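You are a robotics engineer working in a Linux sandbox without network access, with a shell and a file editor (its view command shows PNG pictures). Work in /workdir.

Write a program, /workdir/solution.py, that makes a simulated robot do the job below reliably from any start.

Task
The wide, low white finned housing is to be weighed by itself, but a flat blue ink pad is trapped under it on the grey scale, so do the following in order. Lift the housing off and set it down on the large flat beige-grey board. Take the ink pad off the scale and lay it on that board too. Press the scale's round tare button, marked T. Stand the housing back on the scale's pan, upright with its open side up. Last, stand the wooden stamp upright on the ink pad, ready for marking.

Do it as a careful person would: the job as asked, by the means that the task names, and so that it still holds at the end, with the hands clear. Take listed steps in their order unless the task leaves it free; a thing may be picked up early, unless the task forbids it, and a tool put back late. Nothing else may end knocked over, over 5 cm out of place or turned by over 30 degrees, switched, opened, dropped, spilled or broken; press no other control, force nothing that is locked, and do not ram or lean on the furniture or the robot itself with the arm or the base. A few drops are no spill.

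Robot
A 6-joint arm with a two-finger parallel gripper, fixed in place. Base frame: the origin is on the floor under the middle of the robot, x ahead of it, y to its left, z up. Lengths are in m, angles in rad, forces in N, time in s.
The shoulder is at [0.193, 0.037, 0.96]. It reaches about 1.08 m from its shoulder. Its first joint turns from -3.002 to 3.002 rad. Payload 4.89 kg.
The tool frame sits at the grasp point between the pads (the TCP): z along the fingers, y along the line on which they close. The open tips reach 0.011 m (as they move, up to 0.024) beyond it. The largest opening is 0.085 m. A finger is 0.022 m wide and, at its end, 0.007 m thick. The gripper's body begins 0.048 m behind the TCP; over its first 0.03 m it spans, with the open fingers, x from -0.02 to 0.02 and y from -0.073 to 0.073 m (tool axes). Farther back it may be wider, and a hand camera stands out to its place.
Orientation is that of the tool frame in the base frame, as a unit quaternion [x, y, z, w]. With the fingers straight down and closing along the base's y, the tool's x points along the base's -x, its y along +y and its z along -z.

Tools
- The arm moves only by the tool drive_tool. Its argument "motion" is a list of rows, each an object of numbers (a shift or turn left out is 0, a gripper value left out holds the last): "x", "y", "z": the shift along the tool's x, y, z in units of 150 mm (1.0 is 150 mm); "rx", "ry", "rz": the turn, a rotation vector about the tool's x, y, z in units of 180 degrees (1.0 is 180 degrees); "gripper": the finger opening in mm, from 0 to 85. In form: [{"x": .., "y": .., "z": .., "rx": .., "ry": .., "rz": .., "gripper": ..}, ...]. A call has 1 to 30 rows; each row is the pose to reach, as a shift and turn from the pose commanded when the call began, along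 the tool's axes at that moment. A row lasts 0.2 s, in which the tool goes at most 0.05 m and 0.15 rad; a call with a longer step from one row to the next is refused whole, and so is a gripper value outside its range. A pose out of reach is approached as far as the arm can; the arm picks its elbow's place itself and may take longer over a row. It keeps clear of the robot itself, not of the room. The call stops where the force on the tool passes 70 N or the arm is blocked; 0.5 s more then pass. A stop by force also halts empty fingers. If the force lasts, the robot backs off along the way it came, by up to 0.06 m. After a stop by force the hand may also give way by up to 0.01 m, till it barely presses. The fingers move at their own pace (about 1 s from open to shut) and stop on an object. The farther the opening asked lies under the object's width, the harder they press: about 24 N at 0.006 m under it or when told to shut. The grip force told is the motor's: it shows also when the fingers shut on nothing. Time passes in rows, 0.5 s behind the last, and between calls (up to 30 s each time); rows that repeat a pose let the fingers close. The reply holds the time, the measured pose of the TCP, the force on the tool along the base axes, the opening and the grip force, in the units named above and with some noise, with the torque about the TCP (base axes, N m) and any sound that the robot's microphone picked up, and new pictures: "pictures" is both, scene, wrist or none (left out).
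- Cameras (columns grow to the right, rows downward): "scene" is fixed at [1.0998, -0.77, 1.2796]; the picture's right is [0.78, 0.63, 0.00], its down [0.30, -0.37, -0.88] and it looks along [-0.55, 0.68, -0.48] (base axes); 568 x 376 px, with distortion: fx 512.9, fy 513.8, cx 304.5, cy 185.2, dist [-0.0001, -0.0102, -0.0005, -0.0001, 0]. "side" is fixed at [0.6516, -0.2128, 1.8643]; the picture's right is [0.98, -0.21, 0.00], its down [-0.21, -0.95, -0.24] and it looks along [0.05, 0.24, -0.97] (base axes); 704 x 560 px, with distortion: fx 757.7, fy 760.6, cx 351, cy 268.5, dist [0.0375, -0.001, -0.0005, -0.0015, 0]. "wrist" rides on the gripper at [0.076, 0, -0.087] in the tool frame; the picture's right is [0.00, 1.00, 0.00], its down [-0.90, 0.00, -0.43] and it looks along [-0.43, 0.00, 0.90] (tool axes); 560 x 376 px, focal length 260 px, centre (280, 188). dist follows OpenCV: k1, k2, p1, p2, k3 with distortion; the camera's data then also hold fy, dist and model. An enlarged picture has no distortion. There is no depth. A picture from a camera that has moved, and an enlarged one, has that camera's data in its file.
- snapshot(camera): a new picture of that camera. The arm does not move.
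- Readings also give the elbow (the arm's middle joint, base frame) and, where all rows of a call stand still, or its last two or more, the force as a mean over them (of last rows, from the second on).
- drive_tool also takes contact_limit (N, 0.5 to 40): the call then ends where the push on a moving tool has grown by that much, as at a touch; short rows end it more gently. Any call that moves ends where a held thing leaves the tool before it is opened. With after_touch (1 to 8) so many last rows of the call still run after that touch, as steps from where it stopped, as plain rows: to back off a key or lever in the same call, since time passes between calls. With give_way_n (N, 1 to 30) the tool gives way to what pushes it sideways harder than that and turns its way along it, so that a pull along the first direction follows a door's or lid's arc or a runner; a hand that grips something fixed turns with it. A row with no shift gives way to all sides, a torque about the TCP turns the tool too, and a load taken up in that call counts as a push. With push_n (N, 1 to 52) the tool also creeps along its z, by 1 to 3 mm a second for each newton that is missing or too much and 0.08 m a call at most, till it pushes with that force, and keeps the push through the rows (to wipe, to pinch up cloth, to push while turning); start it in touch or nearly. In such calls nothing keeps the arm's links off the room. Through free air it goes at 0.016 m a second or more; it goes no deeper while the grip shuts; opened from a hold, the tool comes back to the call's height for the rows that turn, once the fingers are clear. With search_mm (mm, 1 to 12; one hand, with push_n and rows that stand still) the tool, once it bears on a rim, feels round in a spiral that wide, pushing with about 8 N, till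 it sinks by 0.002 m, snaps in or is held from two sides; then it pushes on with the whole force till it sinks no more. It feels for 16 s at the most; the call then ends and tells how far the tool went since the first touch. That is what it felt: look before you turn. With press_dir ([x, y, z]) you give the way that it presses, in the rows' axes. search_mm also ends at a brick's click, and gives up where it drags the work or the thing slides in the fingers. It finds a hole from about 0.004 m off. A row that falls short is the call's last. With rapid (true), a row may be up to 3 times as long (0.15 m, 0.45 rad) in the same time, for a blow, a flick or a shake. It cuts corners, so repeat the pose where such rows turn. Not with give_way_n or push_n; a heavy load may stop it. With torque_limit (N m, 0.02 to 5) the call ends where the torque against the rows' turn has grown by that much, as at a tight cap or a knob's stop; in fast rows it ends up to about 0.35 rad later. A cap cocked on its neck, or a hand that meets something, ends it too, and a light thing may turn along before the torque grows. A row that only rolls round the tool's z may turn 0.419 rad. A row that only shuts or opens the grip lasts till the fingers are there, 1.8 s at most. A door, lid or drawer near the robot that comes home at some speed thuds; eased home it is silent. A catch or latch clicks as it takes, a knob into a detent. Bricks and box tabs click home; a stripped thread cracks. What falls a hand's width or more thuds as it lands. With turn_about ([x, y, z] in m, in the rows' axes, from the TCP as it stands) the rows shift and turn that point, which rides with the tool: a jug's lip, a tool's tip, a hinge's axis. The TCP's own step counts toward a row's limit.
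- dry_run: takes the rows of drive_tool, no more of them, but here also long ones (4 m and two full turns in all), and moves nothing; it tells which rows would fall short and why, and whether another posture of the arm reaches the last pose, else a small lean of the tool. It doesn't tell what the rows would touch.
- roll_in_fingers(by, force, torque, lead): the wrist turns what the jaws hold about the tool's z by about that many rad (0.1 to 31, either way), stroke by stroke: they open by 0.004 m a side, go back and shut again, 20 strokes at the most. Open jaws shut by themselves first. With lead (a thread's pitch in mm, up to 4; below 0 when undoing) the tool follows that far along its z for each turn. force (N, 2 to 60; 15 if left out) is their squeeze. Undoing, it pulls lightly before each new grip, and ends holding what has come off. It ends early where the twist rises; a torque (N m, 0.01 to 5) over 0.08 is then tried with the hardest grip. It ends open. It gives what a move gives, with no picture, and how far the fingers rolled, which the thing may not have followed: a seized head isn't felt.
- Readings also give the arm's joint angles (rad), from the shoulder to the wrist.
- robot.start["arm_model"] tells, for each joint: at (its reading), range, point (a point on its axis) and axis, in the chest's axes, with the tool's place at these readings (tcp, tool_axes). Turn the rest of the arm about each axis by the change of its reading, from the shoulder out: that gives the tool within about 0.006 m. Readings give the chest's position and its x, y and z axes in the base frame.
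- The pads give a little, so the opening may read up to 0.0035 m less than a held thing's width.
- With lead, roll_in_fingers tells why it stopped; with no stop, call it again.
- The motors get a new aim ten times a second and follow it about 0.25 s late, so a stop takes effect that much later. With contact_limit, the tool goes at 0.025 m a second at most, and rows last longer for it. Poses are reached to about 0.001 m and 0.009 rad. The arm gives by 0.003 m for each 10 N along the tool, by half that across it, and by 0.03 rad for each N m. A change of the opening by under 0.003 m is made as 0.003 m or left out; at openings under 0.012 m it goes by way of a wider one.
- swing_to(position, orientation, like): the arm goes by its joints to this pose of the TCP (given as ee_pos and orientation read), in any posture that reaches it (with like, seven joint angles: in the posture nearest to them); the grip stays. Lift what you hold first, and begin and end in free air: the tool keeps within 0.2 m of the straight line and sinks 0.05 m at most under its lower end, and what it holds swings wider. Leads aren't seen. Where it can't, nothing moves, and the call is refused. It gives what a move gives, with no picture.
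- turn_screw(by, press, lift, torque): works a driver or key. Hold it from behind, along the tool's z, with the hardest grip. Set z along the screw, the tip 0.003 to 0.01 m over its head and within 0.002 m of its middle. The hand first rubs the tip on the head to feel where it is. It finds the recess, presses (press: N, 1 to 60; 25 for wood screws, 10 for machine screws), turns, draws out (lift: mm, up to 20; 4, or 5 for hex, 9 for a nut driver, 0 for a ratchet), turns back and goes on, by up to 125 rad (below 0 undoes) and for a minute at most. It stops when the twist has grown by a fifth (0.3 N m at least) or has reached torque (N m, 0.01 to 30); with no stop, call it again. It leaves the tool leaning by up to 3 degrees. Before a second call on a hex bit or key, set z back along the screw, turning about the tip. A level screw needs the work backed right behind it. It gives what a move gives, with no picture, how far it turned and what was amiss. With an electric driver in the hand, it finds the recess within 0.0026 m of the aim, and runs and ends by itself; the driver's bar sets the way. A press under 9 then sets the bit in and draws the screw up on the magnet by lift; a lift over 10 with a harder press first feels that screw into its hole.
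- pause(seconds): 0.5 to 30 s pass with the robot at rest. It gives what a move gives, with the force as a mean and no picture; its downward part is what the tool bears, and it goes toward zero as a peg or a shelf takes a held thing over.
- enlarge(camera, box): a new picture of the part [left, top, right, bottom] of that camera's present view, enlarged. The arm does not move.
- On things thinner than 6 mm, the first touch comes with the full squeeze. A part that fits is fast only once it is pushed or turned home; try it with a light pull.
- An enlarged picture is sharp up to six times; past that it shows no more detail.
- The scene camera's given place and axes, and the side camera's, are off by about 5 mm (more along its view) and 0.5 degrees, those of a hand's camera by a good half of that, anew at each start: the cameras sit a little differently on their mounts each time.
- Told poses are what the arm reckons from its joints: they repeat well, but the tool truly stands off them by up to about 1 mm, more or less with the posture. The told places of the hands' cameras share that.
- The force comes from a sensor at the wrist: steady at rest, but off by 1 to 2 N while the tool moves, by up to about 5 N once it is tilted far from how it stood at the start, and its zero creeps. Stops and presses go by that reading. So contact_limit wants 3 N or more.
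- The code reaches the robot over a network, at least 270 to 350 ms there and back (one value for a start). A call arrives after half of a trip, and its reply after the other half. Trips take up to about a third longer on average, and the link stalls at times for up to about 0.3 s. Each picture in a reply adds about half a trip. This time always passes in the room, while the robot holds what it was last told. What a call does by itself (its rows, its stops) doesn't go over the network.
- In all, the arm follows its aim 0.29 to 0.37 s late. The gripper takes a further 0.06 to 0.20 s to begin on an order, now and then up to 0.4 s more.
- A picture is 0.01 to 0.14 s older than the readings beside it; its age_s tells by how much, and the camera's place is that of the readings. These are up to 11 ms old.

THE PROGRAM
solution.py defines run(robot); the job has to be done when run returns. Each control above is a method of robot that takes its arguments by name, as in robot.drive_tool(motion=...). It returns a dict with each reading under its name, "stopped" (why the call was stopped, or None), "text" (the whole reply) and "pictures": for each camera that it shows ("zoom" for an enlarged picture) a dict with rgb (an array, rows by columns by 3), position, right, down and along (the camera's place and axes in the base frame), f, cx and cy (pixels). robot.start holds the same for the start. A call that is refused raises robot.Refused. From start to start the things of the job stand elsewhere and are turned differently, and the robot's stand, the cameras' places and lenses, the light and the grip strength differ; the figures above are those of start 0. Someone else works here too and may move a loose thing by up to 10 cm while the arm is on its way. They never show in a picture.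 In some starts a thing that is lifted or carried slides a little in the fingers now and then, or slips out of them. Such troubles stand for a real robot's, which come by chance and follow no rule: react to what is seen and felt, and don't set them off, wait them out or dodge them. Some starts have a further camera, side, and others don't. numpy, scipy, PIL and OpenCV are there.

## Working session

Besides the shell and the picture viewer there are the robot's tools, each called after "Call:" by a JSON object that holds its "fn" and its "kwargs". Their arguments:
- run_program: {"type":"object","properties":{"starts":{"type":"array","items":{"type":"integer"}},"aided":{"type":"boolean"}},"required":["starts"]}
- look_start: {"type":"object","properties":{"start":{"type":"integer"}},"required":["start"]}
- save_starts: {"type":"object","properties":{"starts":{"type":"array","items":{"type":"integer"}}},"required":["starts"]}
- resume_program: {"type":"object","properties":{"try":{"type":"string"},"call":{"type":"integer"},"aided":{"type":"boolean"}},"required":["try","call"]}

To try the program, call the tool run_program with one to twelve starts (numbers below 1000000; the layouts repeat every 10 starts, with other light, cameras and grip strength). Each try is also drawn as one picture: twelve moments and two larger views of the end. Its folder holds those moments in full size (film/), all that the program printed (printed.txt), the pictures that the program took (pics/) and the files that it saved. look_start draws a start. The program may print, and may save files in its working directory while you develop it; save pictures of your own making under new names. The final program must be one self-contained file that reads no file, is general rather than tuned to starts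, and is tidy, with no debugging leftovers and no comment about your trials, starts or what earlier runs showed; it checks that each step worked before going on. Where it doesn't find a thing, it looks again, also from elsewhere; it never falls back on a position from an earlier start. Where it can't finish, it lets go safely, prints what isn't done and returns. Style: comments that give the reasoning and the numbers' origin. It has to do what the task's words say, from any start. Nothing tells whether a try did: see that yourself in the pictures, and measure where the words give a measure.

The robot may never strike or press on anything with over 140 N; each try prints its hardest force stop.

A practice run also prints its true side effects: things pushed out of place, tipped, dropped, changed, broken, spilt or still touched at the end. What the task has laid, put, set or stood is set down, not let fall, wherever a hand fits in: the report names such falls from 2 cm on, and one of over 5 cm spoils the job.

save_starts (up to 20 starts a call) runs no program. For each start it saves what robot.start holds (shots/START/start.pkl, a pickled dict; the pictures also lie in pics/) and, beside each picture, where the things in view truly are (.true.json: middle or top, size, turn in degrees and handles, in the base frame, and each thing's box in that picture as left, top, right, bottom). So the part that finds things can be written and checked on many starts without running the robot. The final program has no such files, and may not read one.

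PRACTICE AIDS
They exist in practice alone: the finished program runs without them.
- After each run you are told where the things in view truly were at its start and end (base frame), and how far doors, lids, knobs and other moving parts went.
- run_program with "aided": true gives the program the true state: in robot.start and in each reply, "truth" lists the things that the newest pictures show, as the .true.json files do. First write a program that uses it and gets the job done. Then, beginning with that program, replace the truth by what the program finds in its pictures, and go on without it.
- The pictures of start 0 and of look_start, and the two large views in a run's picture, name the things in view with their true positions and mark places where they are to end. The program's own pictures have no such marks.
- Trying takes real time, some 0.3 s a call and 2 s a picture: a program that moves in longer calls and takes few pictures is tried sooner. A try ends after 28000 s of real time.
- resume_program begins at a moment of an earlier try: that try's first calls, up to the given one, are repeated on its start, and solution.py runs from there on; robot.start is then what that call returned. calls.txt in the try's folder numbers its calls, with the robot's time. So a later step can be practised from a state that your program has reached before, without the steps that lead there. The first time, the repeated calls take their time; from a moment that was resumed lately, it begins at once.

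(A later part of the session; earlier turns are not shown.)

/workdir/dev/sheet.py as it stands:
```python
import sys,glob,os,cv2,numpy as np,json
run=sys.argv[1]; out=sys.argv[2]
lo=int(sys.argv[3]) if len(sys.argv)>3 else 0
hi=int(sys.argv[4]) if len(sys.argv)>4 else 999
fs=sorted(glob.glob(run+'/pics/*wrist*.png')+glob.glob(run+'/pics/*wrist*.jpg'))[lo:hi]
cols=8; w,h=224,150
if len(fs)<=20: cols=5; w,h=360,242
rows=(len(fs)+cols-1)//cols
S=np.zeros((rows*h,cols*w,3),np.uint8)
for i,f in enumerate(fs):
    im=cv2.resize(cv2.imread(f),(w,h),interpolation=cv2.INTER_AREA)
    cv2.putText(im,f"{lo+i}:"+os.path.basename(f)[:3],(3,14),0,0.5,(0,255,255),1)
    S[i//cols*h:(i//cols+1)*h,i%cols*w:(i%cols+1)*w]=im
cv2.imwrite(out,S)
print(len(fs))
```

View /tmp/sheet100.png

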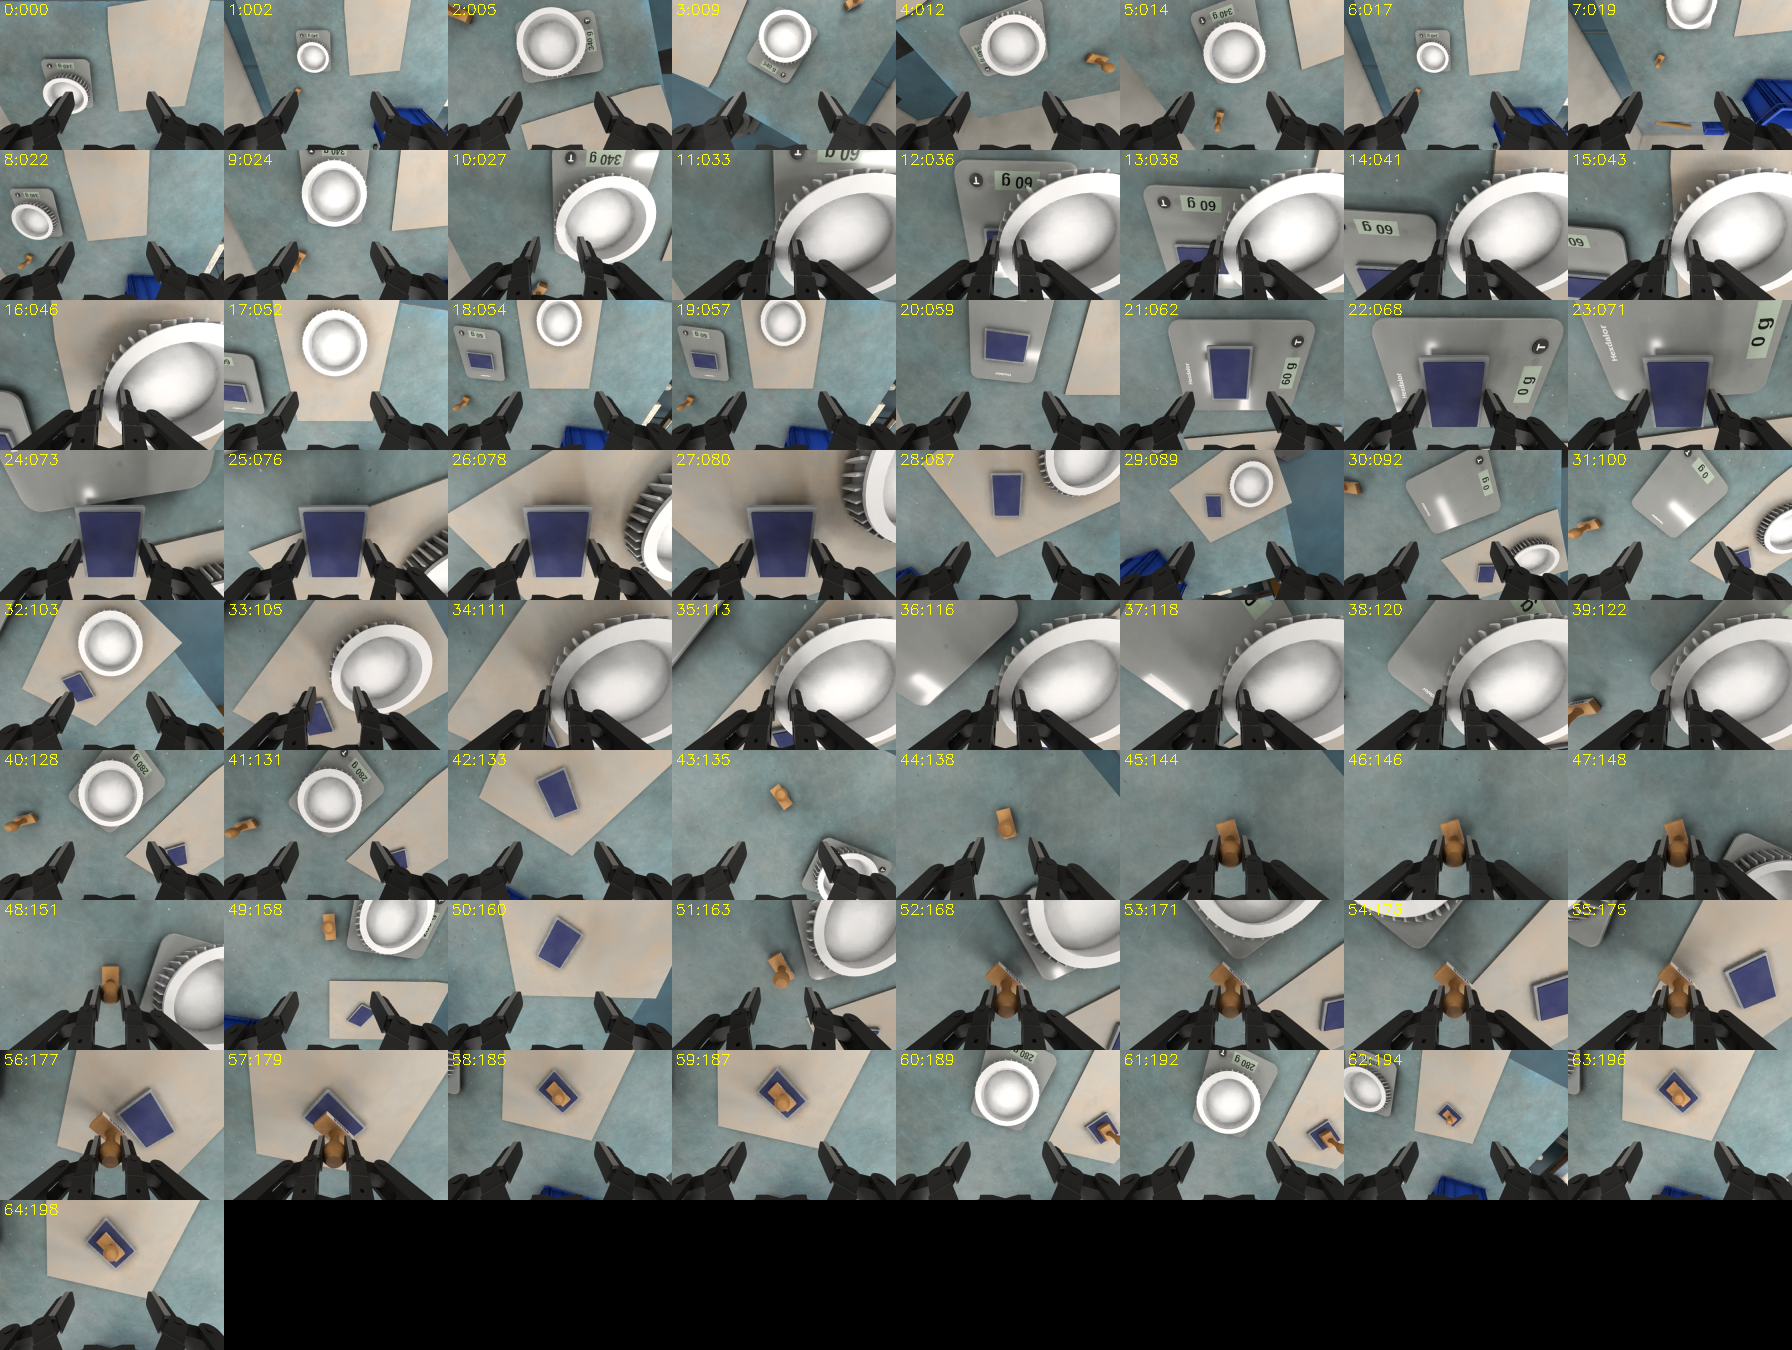

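View /tmp/sheet102.png

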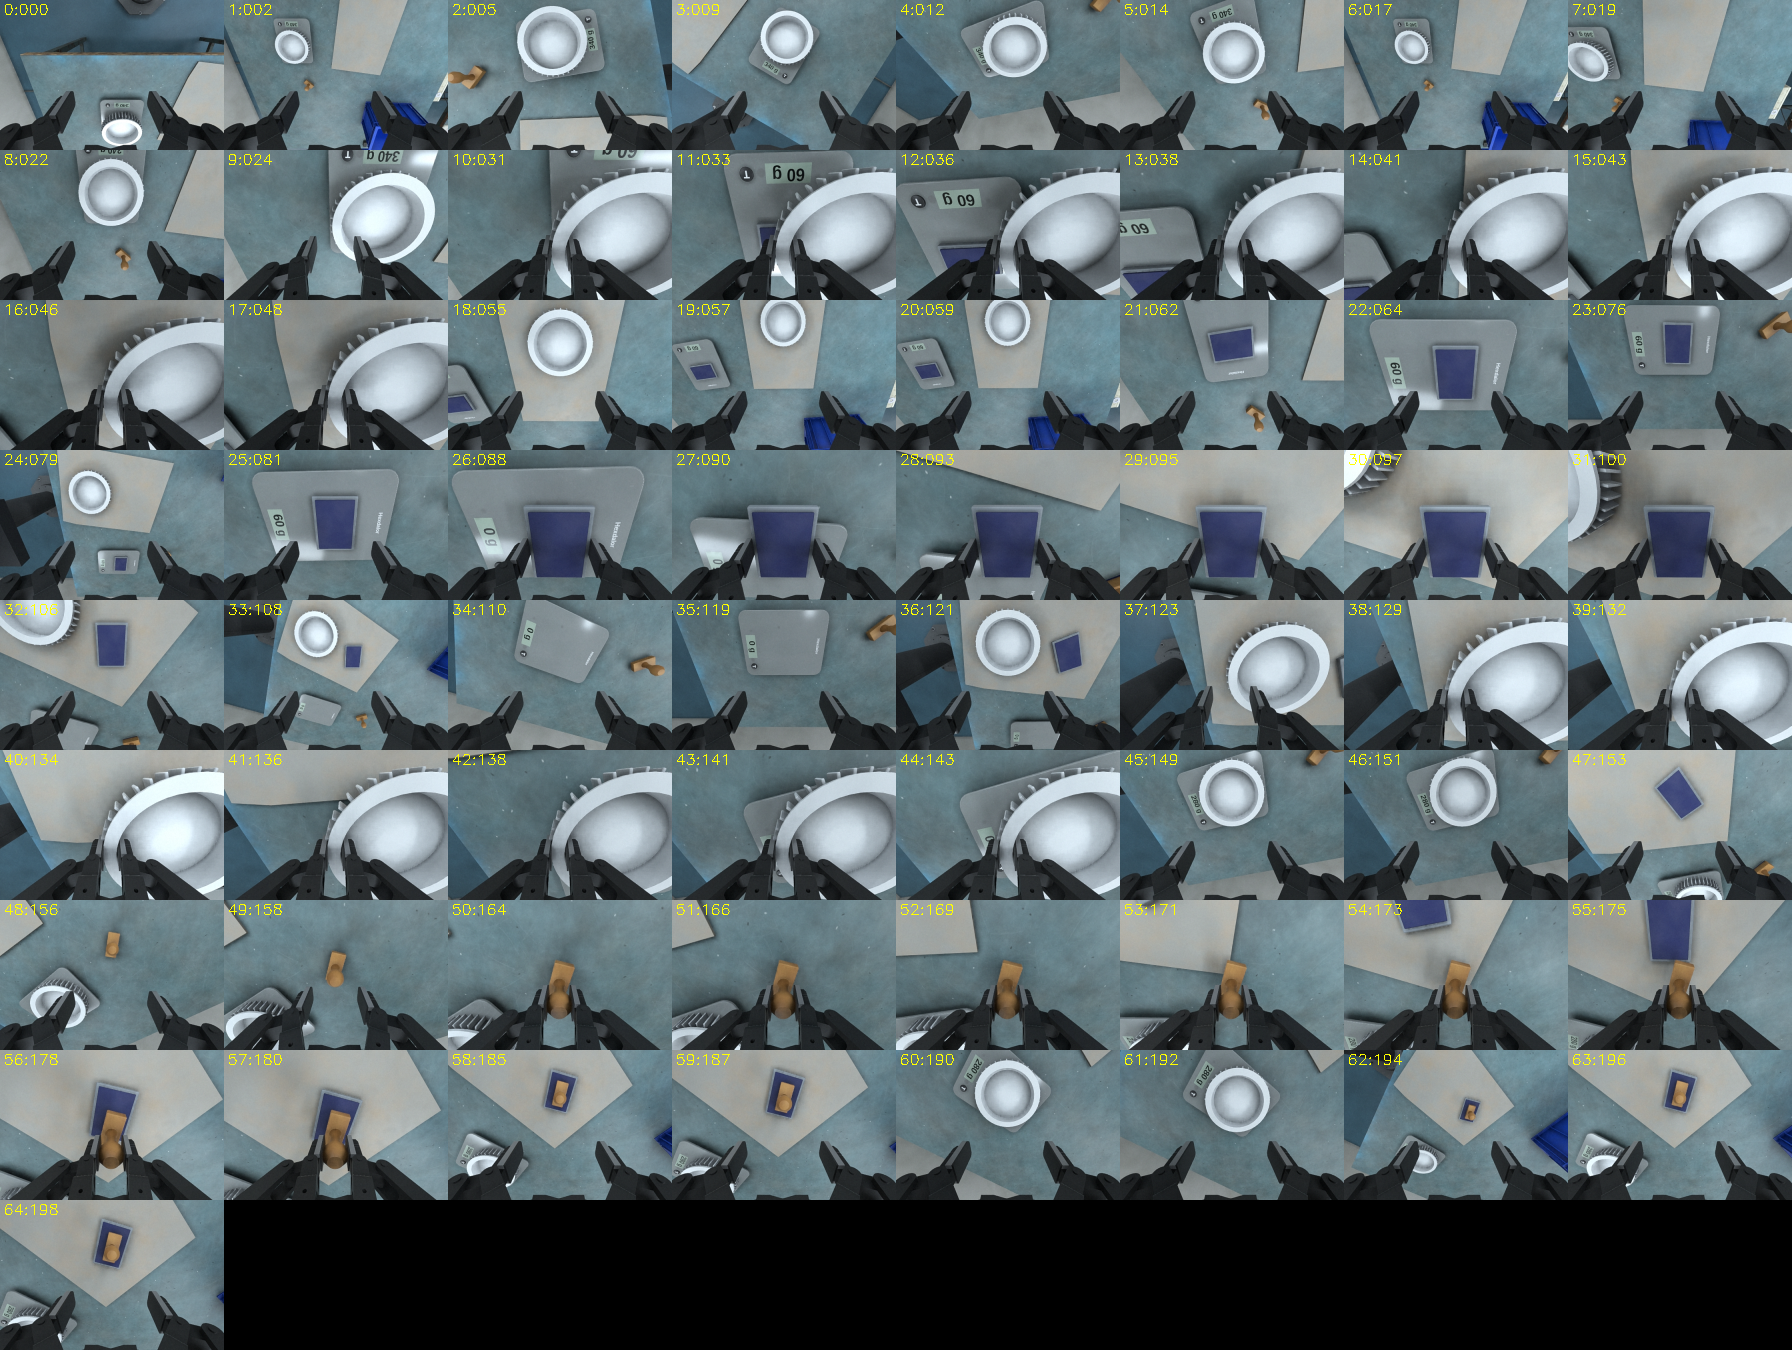

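View /tmp/sheet104.png

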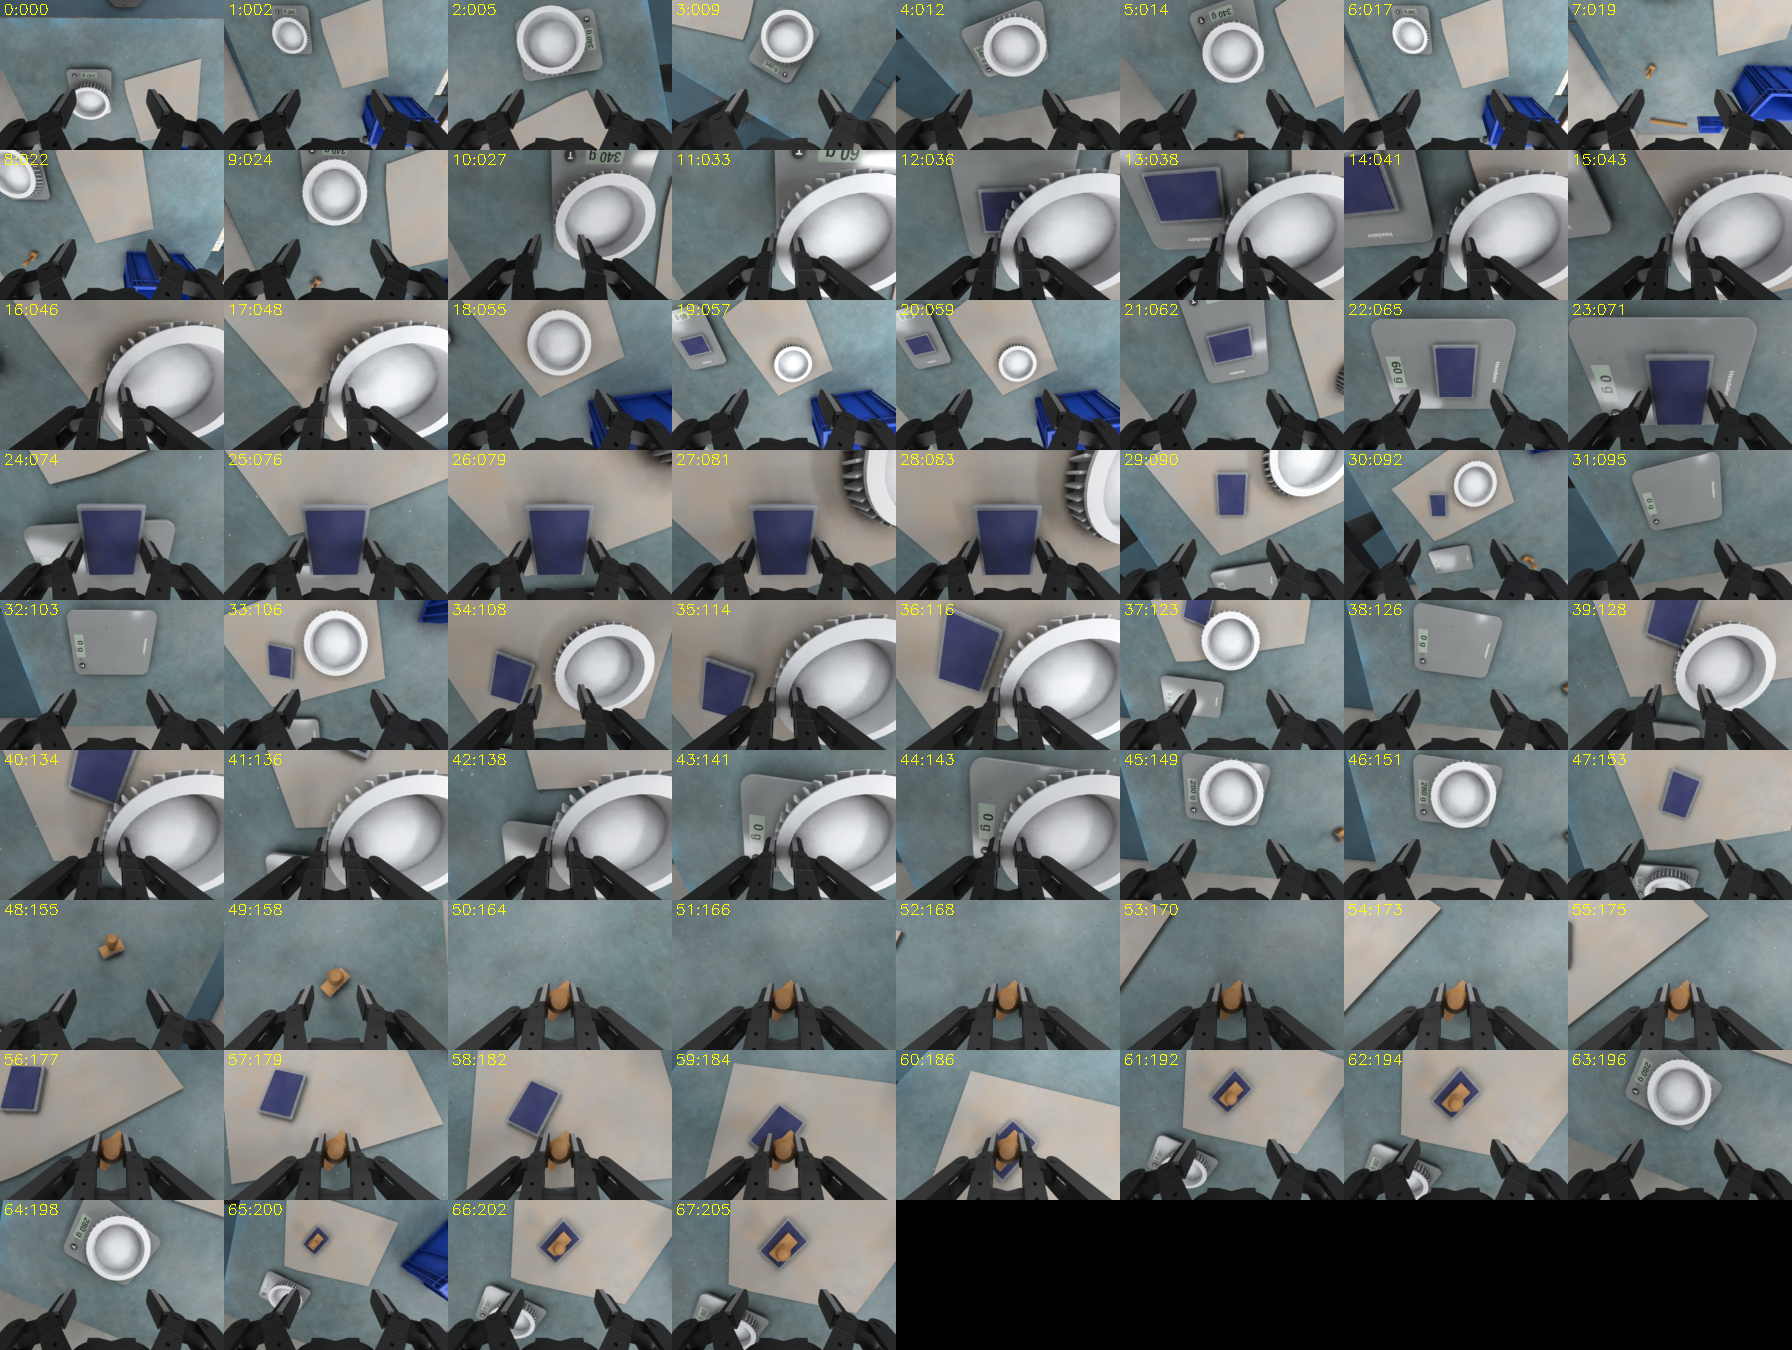

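View /tmp/sheet109.png

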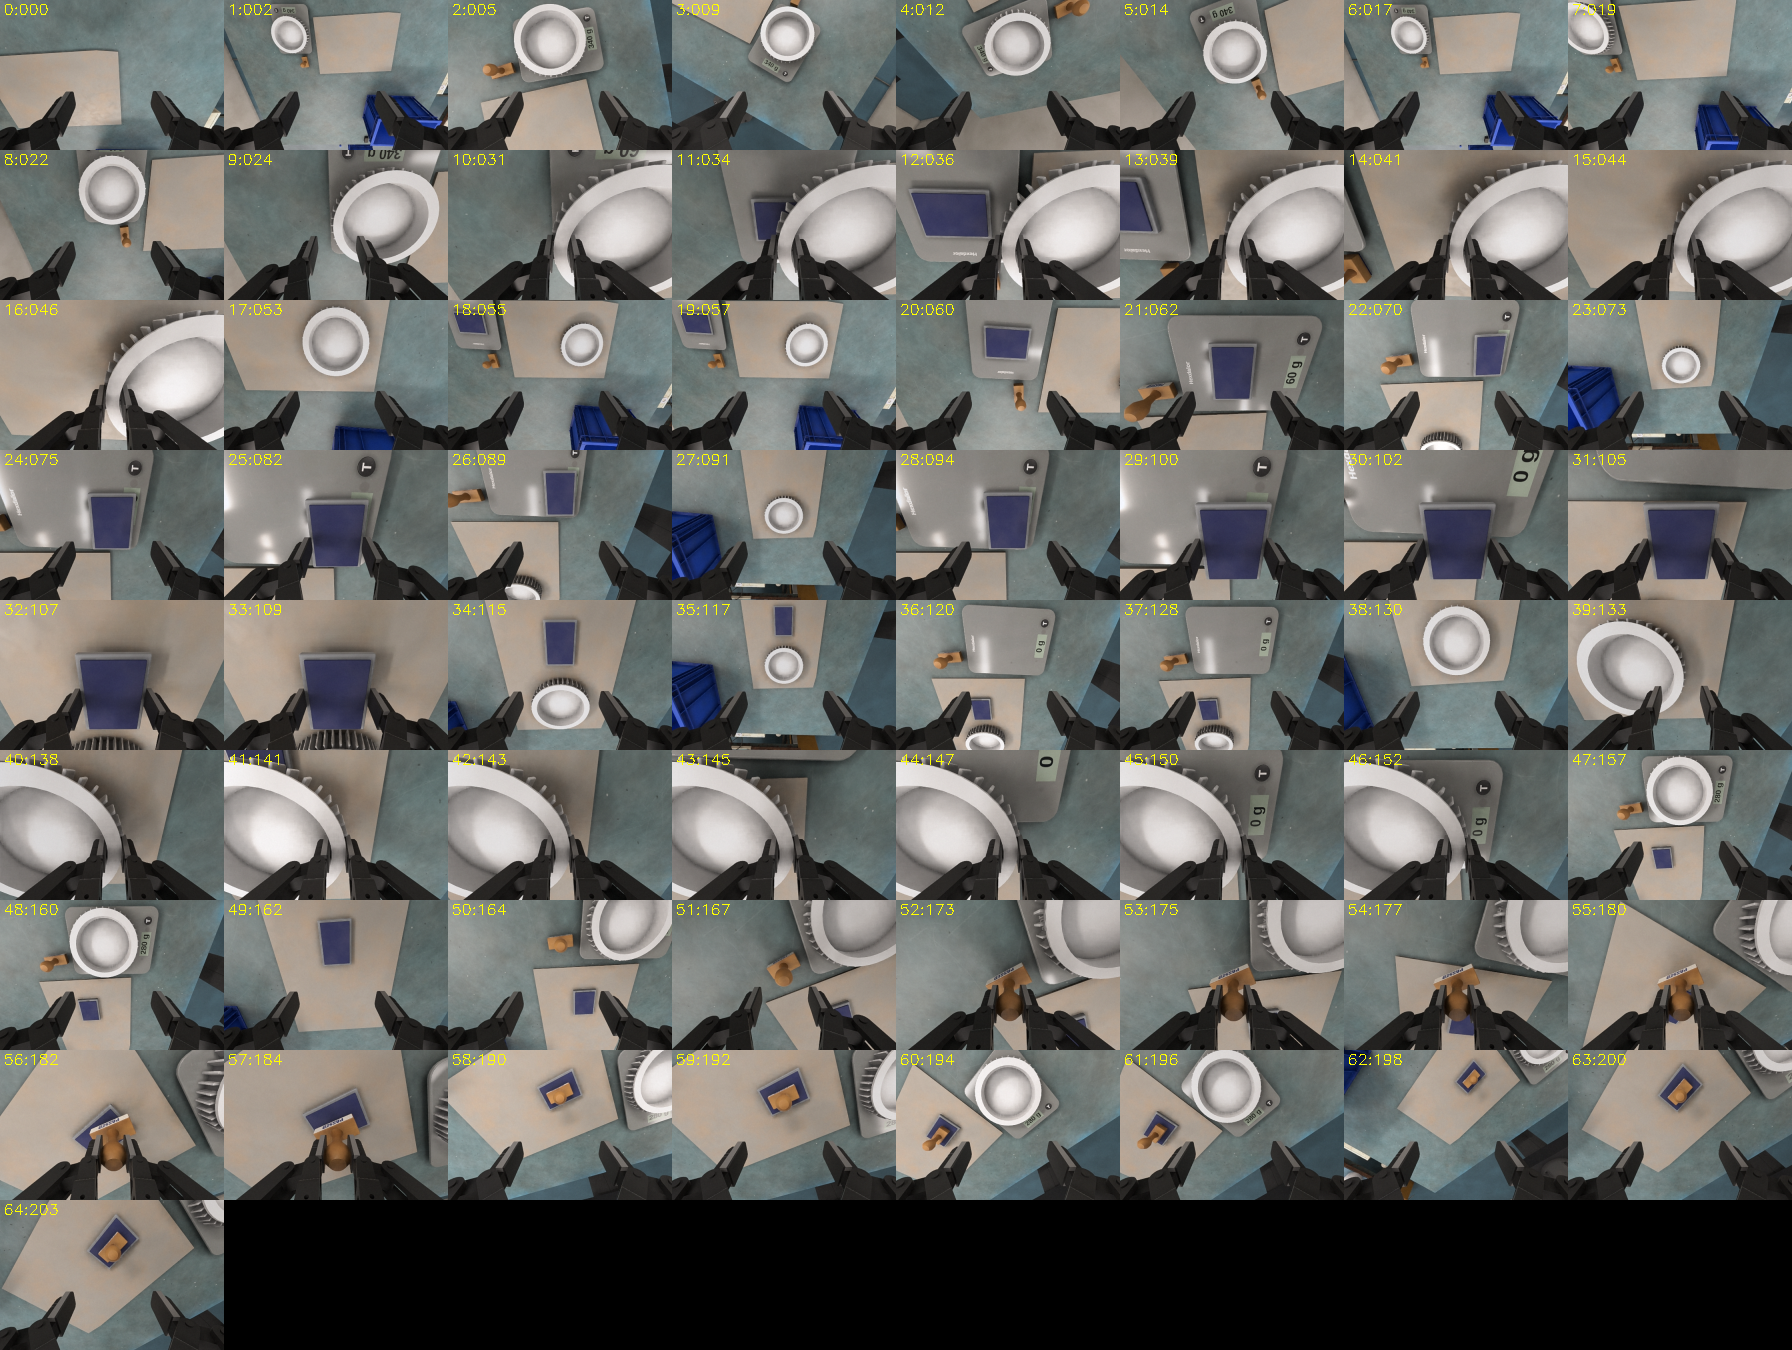

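```bash
cd /workdir && sed -n 48,75p runs/010_start102/calls.txt; echo; sed -n 112,135p runs/010_start100/calls.txt
```

```text
48 84.9 s drive_tool
49 85.2 s snapshot
50 89.5 s drive_tool
51 89.8 s snapshot
52 91.5 s drive_tool
53 95.0 s drive_tool
54 97.1 s drive_tool
55 98.6 s drive_tool
56 100.0 s drive_tool
57 102.6 s drive_tool
58 104.4 s drive_tool
59 106.0 s drive_tool
60 106.3 s snapshot
61 110.6 s drive_tool
62 110.9 s snapshot
63 115.5 s drive_tool
64 115.9 s snapshot
65 117.8 s drive_tool
66 121.3 s drive_tool
67 123.8 s drive_tool
68 125.2 s drive_tool
69 125.5 s snapshot
70 128.0 s drive_tool
71 128.3 s snapshot
72 131.9 s drive_tool
73 132.3 s snapshot
74 134.9 s drive_tool
75 135.2 s snapshot

112 190.2 s snapshot
113 194.5 s drive_tool
114 198.0 s drive_tool
115 199.9 s drive_tool
116 201.3 s drive_tool
117 201.6 s snapshot
118 204.8 s drive_tool
119 205.1 s snapshot
120 208.1 s drive_tool
121 208.4 s snapshot
122 211.1 s drive_tool
123 211.4 s snapshot
124 214.9 s drive_tool
125 216.2 s drive_tool
126 218.3 s drive_tool
127 220.1 s drive_tool
128 222.2 s drive_tool
129 222.5 s snapshot
130 225.6 s drive_tool
131 225.9 s snapshot
132 234.5 s drive_tool
133 234.8 s snapshot
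134 239.8 s drive_tool
135 243.3 s drive_tool
```

```bash
cd /workdir && cp solution.py dev/final_run010.py && cat dev/build.sh dev/p5_trace.py dev/p6_faults.py && dev/build.sh && wc -l solution.py
```

```text
#!/bin/sh
cd /workdir
if [ "$1" = final ]; then cat dev/p1_geom.py dev/p2_eye.py dev/p3_arm.py dev/p4_job.py > solution.py
else cat dev/p1_geom.py dev/p2_eye.py dev/p3_arm.py dev/p4_job.py dev/p5_trace.py $1 > solution.py; fi
python3 -c "import ast;ast.parse(open('solution.py').read())"

import io, builtins, pickle, sys, time
NAMES={'housing':'wide downlight housing','pad':'ink pad','stamp':'rubber stamp','board':'grey work board','scale':'kitchen scale pan'}
BUF=io.StringIO(); LOG=[]; TRUE={}; JOB=[]
def print(*a,**k):
    builtins.print(*a,file=BUF,**k)
    if str(a[0]).startswith(('Not done','Done','!')): builtins.print(*a)
def callers(n=4,skip=2):
    f=sys._getframe(skip); names=[]
    while f and f.f_code.co_name!='run': names.append(f.f_code.co_name); f=f.f_back
    return '<'.join([x for x in names if x not in('follow','transfer','wrapped','picture','<listcomp>','spot')][:n])
def note(r):
    T={o['name']:o for o in r.get('truth',[])}
    for n,k in NAMES.items():
        o=T.get(k)
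        if o is None: continue
        if n=='scale': TRUE[n]=(np.array(o['top'])-SEAT['scale']+(0,0,0.009),0,0); continue
        new=(np.array(o['centre']),o['yaw'],o['tilt']); old=TRUE.get(n)
        if old is not None and JOB and JOB[0].held!=n and (np.abs(new[0]-old[0]).max()>0.0025 or abs(new[1]-old[1])>3 or abs(new[2]-old[2])>2): print('      TRUE',n,new)
        TRUE[n]=new
_drive=Arm.drive
def drive(self,rows,**o):
    ok=_drive(self,rows,**o); r=self.reading
    c=self.coordinates(self.pose)
    print('%6.1f'%r['time'],callers(3)[:28].ljust(28),np.round(c,3).tolist(),'Fz',r['ft_force'][2],'op',r['opening'],r.get('heard',''),(r['stopped'] or '')[:70])
    if r['stopped'] and 'contact_limit' not in o or r.get('heard') not in (None,'','click',[]): print('!',r['time'],callers(2),r.get('heard',''),(r['stopped'] or '')[:70])
    return ok
Arm.drive=drive
def picture(self,opening):
    r=self.robot.snapshot(camera='wrist'); note(r); j=JOB[0]
    LOG.append(dict(picture=r['pictures']['wrist'],truth=r.get('truth'),opening=opening,mount=self.mount,mount_error=self.mount_error,gains=self.gains,things=dict(j.things),table=j.table,held=j.held,in_hand=j.in_hand,tag=callers(3),time=j.arm.reading['time']))
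    print('       picture',len(LOG)-1,LOG[-1]['tag'])
    return View(r['pictures']['wrist'],self,opening)
Eye.picture=picture
def tell(name,pose):
    if pose is None: return 'not seen'
    s='%s yaw %.0f tilt %.1f'%(np.round(middle_of(name,pose),3).tolist(),np.degrees(yaw_of(pose)),np.degrees(tilt_of(pose)))
    if name in TRUE and LOG[-1]['truth']:
        e=1000*(middle_of(name,pose)-TRUE[name][0]); s+=' err %s true tilt %d'%(np.round(e,1).tolist(),TRUE[name][2])+(' BIG' if np.abs(e).max()>6 else '')
    return s
_find=Job.find
def find(self,name,view):
    p=_find(self,name,view); c=callers(1)
    if c!='notice_moved' or (p is not None and np.linalg.norm((middle_of(name,p)-middle_of(name,self.things[name]))[:2])>0.006):
        print('         ',c,name,tell(name,p))
        if c=='notice_moved' and not (name=='pad' and self.held=='housing'): print('! noticed',name,len(LOG)-1)
    if p is None and c in('locate','pick'): print('! not seen',c,name,len(LOG)-1)
    return p
Job.find=find
_held=find_held
def find_held(name,view,in_hand):
    p=_held(name,view,in_hand); mid=frame((0,0,SIZE[name][2]/2))
    d=None if p is None else difference(p@mid,in_hand@mid)
    print('          held',name,tell(name,None if p is None else view.tool@p),'' if p is None else 'change %.1f mm %.1f deg'%(d[0]*1000,np.degrees(d[1])))
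    if p is None or d[0]>0.007 or d[1]>0.1: print('! held',name,len(LOG)-1,d and np.round(d,3))
    return p
_init=Job.__init__
def init(self,robot): _init(self,robot); JOB[:]=[self]
Job.__init__=init
_run=run
def run(robot):
    note(robot.start); t=time.process_time()
    try: _run(robot)
    finally:
        print('! time',JOB[0].arm.reading['time'],'pictures',len(LOG),'cpu %.0f'%(time.process_time()-t),'table %.4f'%JOB[0].table)
        pickle.dump(LOG,open('log.pkl','wb')); open('trace.txt','w').write(BUF.getvalue())

RNG=[]; BUDGET={}; SEEN=[]
_follow=Arm.follow
def follow(self,path,speed,opening=None,**o):
    j=JOB[0]
    if speed==CARRY_SPEED and j.held:
        if not RNG: RNG.append(np.random.default_rng(int(abs(self.robot.start['pictures']['scene']['position'][0])*1e7)%100000))
        rng=RNG[0]; key=(j.held,self.clicks>0)
        if key not in BUDGET: BUDGET[key]=FAULT_AT[key](rng)
        if 0<=BUDGET[key]<=len(path):
            n=BUDGET[key]; BUDGET[key]=-1
            if n: _follow(self,path[:n],speed)
            if j.held=='stamp':
                best=None
                for _ in range(40):
                    a=rng.uniform(0,2*np.pi); ang=np.radians(rng.uniform(32,48))
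                    piv=frame((self.pose@j.in_hand)[:3,3]+(0,0,0.03))
                    t=piv@frame(turn=ang*np.array([np.cos(a),np.sin(a),0]))@np.linalg.inv(piv)@self.pose
                    if self.reaches(t) and -t[2,2]>0.5 and j.headroom(t[None],OPEN,0.02)[0]>0.005: best=t; break
                if best is not None: _follow(self,[best],0.15)
            print('! FAULT',key,np.round(self.pose[:3,3],3))
            self.grip(approach_opening(j.width))
            if j.held=='stamp': self.grip(0)
            else: self.reading['opening']=0.0
            return False
        if BUDGET[key]>0: BUDGET[key]-=len(path)
    return _follow(self,path,speed,opening,**o)
Arm.follow=follow
FAULT_AT={('housing',False):lambda r:r.integers(6,24),('pad',False):lambda r:r.integers(6,20),('housing',True):lambda r:r.integers(15,40),('stamp',True):lambda r:r.integers(1,35),('pad',True):lambda r:-1}
1290 solution.py
```

Call:
{"fn": "run_program", "kwargs": {"starts": [100,102,104,109], "aided": true}}

```text
start 100: the program ran to its end; ended at 264 s after 152 calls; force stops 0; side effects: none; picture: runs/011_start100/film.png
truly, at the start (base frame, m): wide downlight housing middle [0.748, -0.11, 0.807], turned -90.0 degrees; grey work board middle [0.649, 0.207, 0.763], turned 6.0 degrees; ink pad middle [0.748, -0.11, 0.784], turned -90.0 degrees; kitchen scale tare button middle [0.644, -0.165, 0.779], slid to -0.0 (shut 0.0, open 0.002); kitchen scale pan top [0.748, -0.11, 0.778], turned -90.0 degrees; rubber stamp middle [0.986, -0.245, 0.797], turned -32.0 degrees; kitchen scale middle [0.73, -0.11, 0.769], turned -90.0 degrees
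truly, at the end (base frame, m): wide downlight housing middle [0.747, -0.11, 0.795], turned -85.0 degrees; grey work board middle [0.649, 0.207, 0.763], turned 6.0 degrees; ink pad middle [0.736, 0.219, 0.772], turned -113.0 degrees; kitchen scale tare button middle [0.644, -0.165, 0.779], slid to -0.0 (shut 0.0, open 0.002); kitchen scale pan top [0.748, -0.11, 0.778], turned -90.0 degrees; rubber stamp middle [0.735, 0.218, 0.815], turned -113.0 degrees; kitchen scale middle [0.73, -0.11, 0.769], turned -90.0 degrees
truly, parts that move: kitchen scale tare button slides from 0 (shut) to 2 (open) mm: -0 at the start, -0 to 2 on the way, -0 at the end
Done: the housing is on the tared scale, and the stamp stands on the pad on the board.
! time 263.0 pictures 61 cpu 39 table 0.7596

start 102: the program ran to its end; ended at 290 s after 165 calls; force stops 0; side effects: none; picture: runs/011_start102/film.png
truly, at the start (base frame, m): wide downlight housing middle [0.698, -0.21, 0.807], turned -90.0 degrees; grey work board middle [0.641, 0.148, 0.763], turned -8.0 degrees; kitchen scale tare button middle [0.594, -0.265, 0.779], slid to -0.0 (shut 0.0, open 0.002); kitchen scale pan top [0.698, -0.21, 0.778], turned -90.0 degrees; rubber stamp middle [0.928, -0.166, 0.797], turned 43.0 degrees; kitchen scale middle [0.68, -0.21, 0.769], turned -90.0 degrees
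truly, at the end (base frame, m): wide downlight housing middle [0.699, -0.208, 0.795], turned -105.0 degrees; grey work board middle [0.641, 0.148, 0.763], turned -8.0 degrees; ink pad middle [0.728, 0.135, 0.772], turned -68.0 degrees; kitchen scale tare button middle [0.594, -0.265, 0.779], slid to -0.0 (shut 0.0, open 0.002); kitchen scale pan top [0.698, -0.21, 0.778], turned -90.0 degrees; rubber stamp middle [0.73, 0.135, 0.815], turned 113.0 degrees; kitchen scale middle [0.68, -0.21, 0.769], turned -90.0 degrees
truly, parts that move: kitchen scale tare button slides from 0 (shut) to 2 (open) mm: -0 at the start, -0 to 2 on the way, -0 at the end
! 100.0 carry<put  stopped in row 5: the held thing left the tool; the commanded pose is 
Done: the housing is on the tared scale, and the stamp stands on the pad on the board.
! time 289.1 pictures 64 cpu 39 table 0.7602

start 104: the program ran to its end; ended at 314 s after 168 calls; force stops 0; side effects: none; picture: runs/011_start104/film.png
truly, at the start (base frame, m): wide downlight housing middle [0.648, -0.21, 0.807], turned -90.0 degrees; grey work board middle [0.724, 0.122, 0.763], turned 17.0 degrees; ink pad middle [0.648, -0.21, 0.784], turned -90.0 degrees; kitchen scale tare button middle [0.544, -0.265, 0.779], slid to -0.0 (shut 0.0, open 0.002); kitchen scale pan top [0.648, -0.21, 0.778], turned -90.0 degrees; rubber stamp middle [1.044, -0.298, 0.797], turned -36.0 degrees; kitchen scale middle [0.63, -0.21, 0.769], turned -90.0 degrees
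truly, at the end (base frame, m): wide downlight housing middle [0.648, -0.209, 0.795], turned -108.0 degrees; grey work board middle [0.724, 0.122, 0.763], turned 17.0 degrees; ink pad middle [0.645, 0.1, 0.772], turned -103.0 degrees; kitchen scale tare button middle [0.544, -0.265, 0.779], slid to -0.0 (shut 0.0, open 0.002); kitchen scale pan top [0.648, -0.21, 0.778], turned -90.0 degrees; rubber stamp middle [0.646, 0.1, 0.815], turned 77.0 degrees; kitchen scale middle [0.63, -0.21, 0.769], turned -90.0 degrees
truly, parts that move: kitchen scale tare button slides from 0 (shut) to 2 (open) mm: -0 at the start, -0 to 2 on the way, -0 at the end
Done: the housing is on the tared scale, and the stamp stands on the pad on the board.
! time 313.0 pictures 67 cpu 39 table 0.7597

start 109: the program ran to its end; ended at 294 s after 157 calls; force stops 0; side effects: none; picture: runs/011_start109/film.png
truly, at the start (base frame, m): wide downlight housing middle [0.648, -0.21, 0.807], turned -90.0 degrees; grey work board middle [0.707, 0.108, 0.763], turned -88.0 degrees; ink pad middle [0.648, -0.21, 0.784], turned -90.0 degrees; kitchen scale tare button middle [0.544, -0.265, 0.779], slid to -0.0 (shut 0.0, open 0.002); kitchen scale pan top [0.648, -0.21, 0.778], turned -90.0 degrees; rubber stamp middle [0.788, -0.168, 0.797], turned 7.0 degrees
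truly, at the end (base frame, m): wide downlight housing middle [0.65, -0.21, 0.795], turned -85.0 degrees; grey work board middle [0.707, 0.108, 0.763], turned -88.0 degrees; ink pad middle [0.714, 0.017, 0.772], turned -89.0 degrees; kitchen scale tare button middle [0.544, -0.265, 0.779], slid to -0.0 (shut 0.0, open 0.002); kitchen scale pan top [0.648, -0.21, 0.778], turned -90.0 degrees; rubber stamp middle [0.713, 0.018, 0.815], turned 92.0 degrees; kitchen scale middle [0.63, -0.21, 0.769], turned -90.0 degrees
truly, parts that move: kitchen scale tare button slides from 0 (shut) to 2 (open) mm: -0 at the start, -0 to 2 on the way, -0 at the end
! 161.0 carry<put  stopped in row 6: the held thing left the tool; the commanded pose is 
Done: the housing is on the tared scale, and the stamp stands on the pad on the board.
! time 293.2 pictures 60 cpu 44 table 0.7596
```

```bash
cd /workdir && python3 dev/sheet.py runs/010_start104 /tmp/a.png 33 43 && python3 dev/sheet.py runs/010_start100 /tmp/b.png 43 53 && python3 -c "
import cv2,numpy as np
cv2.imwrite('/tmp/ab.png',np.vstack([cv2.imread('/tmp/a.png'),cv2.imread('/tmp/b.png')]))"; sed -n 84,104p runs/010_start104/calls.txt; grep -n "held" runs/011_start104/trace.txt | head -40; grep -n "held stamp" runs/011_start100/trace.txt; cat dev/lib.py
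```

```text
10
10
84 153.4 s snapshot
85 156.0 s drive_tool
86 156.4 s snapshot
87 158.2 s drive_tool
88 161.9 s drive_tool
89 164.1 s drive_tool
90 165.7 s drive_tool
91 166.1 s snapshot
92 168.8 s drive_tool
93 169.3 s snapshot
94 172.2 s drive_tool
95 173.1 s drive_tool
96 175.2 s drive_tool
97 177.1 s drive_tool
98 179.0 s drive_tool
99 179.4 s snapshot
100 182.1 s drive_tool
101 182.5 s snapshot
102 185.3 s drive_tool
103 185.7 s snapshot
104 187.4 s drive_tool
36:          held housing [0.651, -0.211, 0.83] yaw -0 tilt 3.3 err [1.3, -0.2, -1.3] true tilt 3 change 3.8 mm 3.4 deg
39:          held housing [0.677, -0.149, 0.829] yaw -2 tilt 2.9 err [1.3, -0.3, -1.8] true tilt 2 change 0.1 mm 0.2 deg
42:          held housing [0.71, -0.08, 0.817] yaw -5 tilt 2.4 err [1.1, -0.8, -1.5] true tilt 2 change 3.4 mm 0.3 deg
45:          held housing [0.737, -0.017, 0.804] yaw -7 tilt 1.9 err [1.6, -0.3, -0.9] true tilt 1 change 0.1 mm 0.0 deg
48:          held housing [0.766, 0.052, 0.803] yaw -10 tilt 1.0 err [1.3, -0.6, -1.1] true tilt 0 change 0.0 mm 0.0 deg
51:          held housing [0.797, 0.121, 0.802] yaw -12 tilt 0.7 err [1.6, -0.6, -1.2] true tilt 0 change 0.0 mm 0.1 deg
54:          held housing [0.808, 0.149, 0.802] yaw -13 tilt 0.9 err [0.7, 0.0, -1.6] true tilt 1 change 0.0 mm 0.1 deg
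93:          held pad [0.591, -0.206, 0.802] yaw 90 tilt 0.7 err [0.2, 0.5, -0.6] true tilt 0 change 0.6 mm 0.3 deg
96:          held pad [0.603, -0.141, 0.803] yaw 87 tilt 0.7 err [0.8, 0.2, -0.8] true tilt 0 change 0.7 mm 0.3 deg
99:          held pad [0.616, -0.068, 0.802] yaw 84 tilt 0.9 err [0.6, 0.4, -0.6] true tilt 0 change 0.7 mm 0.4 deg
102:          held pad [0.629, 0.005, 0.791] yaw 81 tilt 0.5 err [1.3, 0.3, -1.2] true tilt 0 change 0.6 mm 0.4 deg
105:          held pad [0.641, 0.079, 0.791] yaw 78 tilt 1.0 err [0.8, 0.5, -1.2] true tilt 0 change 0.6 mm 0.4 deg
108:          held pad [0.645, 0.1, 0.791] yaw 77 tilt 0.0 err [1.0, 0.5, -1.2] true tilt 0 change 0.7 mm 0.3 deg
141:          held housing [0.805, 0.149, 0.804] yaw -13 tilt 2.4 err [0.8, -0.3, -1.4] true tilt 2 change 3.4 mm 2.9 deg
144:          held housing [0.776, 0.085, 0.806] yaw -13 tilt 2.2 err [0.3, -1.0, -1.2] true tilt 2 change 0.3 mm 0.1 deg
147:          held housing [0.745, 0.012, 0.816] yaw -14 tilt 1.7 err [0.1, -0.8, -1.4] true tilt 1 change 0.5 mm 0.1 deg
150:          held housing [0.714, -0.059, 0.815] yaw -14 tilt 1.0 err [0.7, -0.7, -1.8] true tilt 1 change 0.4 mm 0.2 deg
153:          held housing [0.683, -0.13, 0.816] yaw -14 tilt 0.7 err [0.8, -0.4, -1.4] true tilt 0 change 0.3 mm 0.1 deg
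156:          held housing [0.651, -0.202, 0.815] yaw -16 tilt 0.6 err [0.2, -1.0, -1.2] true tilt 0 change 0.4 mm 0.1 deg
159:          held housing [0.648, -0.21, 0.815] yaw -15 tilt 0.4 err [-0.1, -0.7, -1.4] true tilt 0 change 0.4 mm 0.1 deg
184:          held stamp [1.046, -0.297, 0.817] yaw 144 tilt 1.2 err [1.6, 1.1, -0.3] true tilt 0 change 0.4 mm 1.0 deg
187:          held stamp [1.009, -0.26, 0.817] yaw 155 tilt 1.1 err [1.6, 0.5, -1.3] true tilt 0 change 0.8 mm 0.7 deg
190:          held stamp [0.967, -0.218, 0.816] yaw 166 tilt 0.5 err [1.7, 1.8, -1.0] true tilt 0 change 0.5 mm 0.2 deg
193:          held stamp [0.924, -0.177, 0.816] yaw 177 tilt 1.3 err [1.4, 0.9, -0.6] true tilt 0 change 0.4 mm 1.2 deg
196:          held stamp [0.883, -0.135, 0.817] yaw -171 tilt 1.1 err [0.7, 1.3, -1.4] true tilt 0 change 0.8 mm 0.8 deg
199:          held stamp [0.842, -0.093, 0.816] yaw -159 tilt 0.8 err [0.5, 1.7, -1.1] true tilt 0 change 0.3 mm 1.0 deg
202:          held stamp [0.8, -0.052, 0.817] yaw -147 tilt 1.5 err [0.6, 1.5, -0.4] true tilt 0 change 0.5 mm 1.0 deg
205:          held stamp [0.758, -0.011, 0.823] yaw -135 tilt 0.6 err [-0.3, 2.0, -0.5] true tilt 0 change 0.4 mm 0.4 deg
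208:          held stamp [0.716, 0.03, 0.822] yaw -123 tilt 0.9 err [-0.2, 1.2, -0.8] true tilt 0 change 0.5 mm 0.4 deg
211:          held stamp [0.675, 0.072, 0.835] yaw -112 tilt 0.9 err [-0.1, 1.3, -0.6] true tilt 0 change 0.3 mm 0.5 deg
214:          held stamp [0.645, 0.1, 0.834] yaw -104 tilt 0.7 err [0.1, 0.5, -0.1] true tilt 0 change 0.4 mm 0.3 deg
164:          held stamp [0.984, -0.247, 0.817] yaw -32 tilt 0.5 err [-1.6, -0.6, 0.6] true tilt 0 change 0.8 mm 0.4 deg
167:          held stamp [0.957, -0.197, 0.817] yaw -41 tilt 0.0 err [-0.5, -1.0, 0.3] true tilt 0 change 1.1 mm 0.5 deg
170:          held stamp [0.929, -0.141, 0.817] yaw -51 tilt 0.0 err [-1.4, -1.4, -0.0] true tilt 0 change 1.0 mm 0.6 deg
173:          held stamp [0.898, -0.087, 0.817] yaw -61 tilt 0.0 err [-1.6, -0.8, -0.1] true tilt 0 change 0.8 mm 0.8 deg
176:          held stamp [0.867, -0.032, 0.818] yaw -70 tilt 0.4 err [-0.7, -1.0, -0.7] true tilt 0 change 1.3 mm 0.6 deg
179:          held stamp [0.839, 0.024, 0.818] yaw -80 tilt 0.8 err [-1.2, -1.5, -0.3] true tilt 1 change 1.3 mm 0.7 deg
182:          held stamp [0.808, 0.079, 0.823] yaw -89 tilt 0.0 err [-0.7, -1.3, -0.5] true tilt 0 change 1.3 mm 0.3 deg
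185:          held stamp [0.779, 0.134, 0.823] yaw -99 tilt 0.6 err [-0.7, -0.5, 0.0] true tilt 0 change 1.0 mm 0.2 deg
188:          held stamp [0.749, 0.19, 0.834] yaw -108 tilt 0.2 err [-1.2, -1.1, -0.5] true tilt 0 change 1.0 mm 0.3 deg
191:          held stamp [0.734, 0.217, 0.835] yaw -114 tilt 0.0 err [-1.3, -1.0, 0.5] true tilt 0 change 1.2 mm 0.4 deg
import pickle, numpy as np, sys, glob
src=''.join(open('/workdir/dev/'+f).read() for f in ('p1_geom.py','p2_eye.py','p3_arm.py','p4_job.py'))
exec(compile(src,'sol','exec'))
from PIL import Image
NAMES={'housing':'wide downlight housing','pad':'ink pad','stamp':'rubber stamp','board':'grey work board','scale':'kitchen scale pan'}
class E0: pass
def load(run): return pickle.load(open('/workdir/runs/%s/log.pkl'%run,'rb'))
def view_of(e):
    eye=E0(); eye.mount=e['mount']; eye.mount_error=e['mount_error']; eye.gains=e['gains']
    return View(e['picture'],eye,e['opening'])
def job_of(e):
    j=Job.__new__(Job); j.things=dict(e['things']); j.table=e['table']; j.held=e['held']; j.in_hand=e['in_hand']; return j
def truth(e,n):
    for o in e['truth'] or []:
        if o['name']==NAMES[n]: return o
def montage(ims,path,cols=2,scale=1.0):
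    ims=[cv2.resize(np.asarray(i,np.uint8),None,fx=scale,fy=scale,interpolation=cv2.INTER_CUBIC) for i in ims]
    while len(ims)%cols: ims.append(0*ims[0])
    Image.fromarray(np.vstack([np.hstack(ims[i:i+cols]) for i in range(0,len(ims),cols)])).save(path)
```

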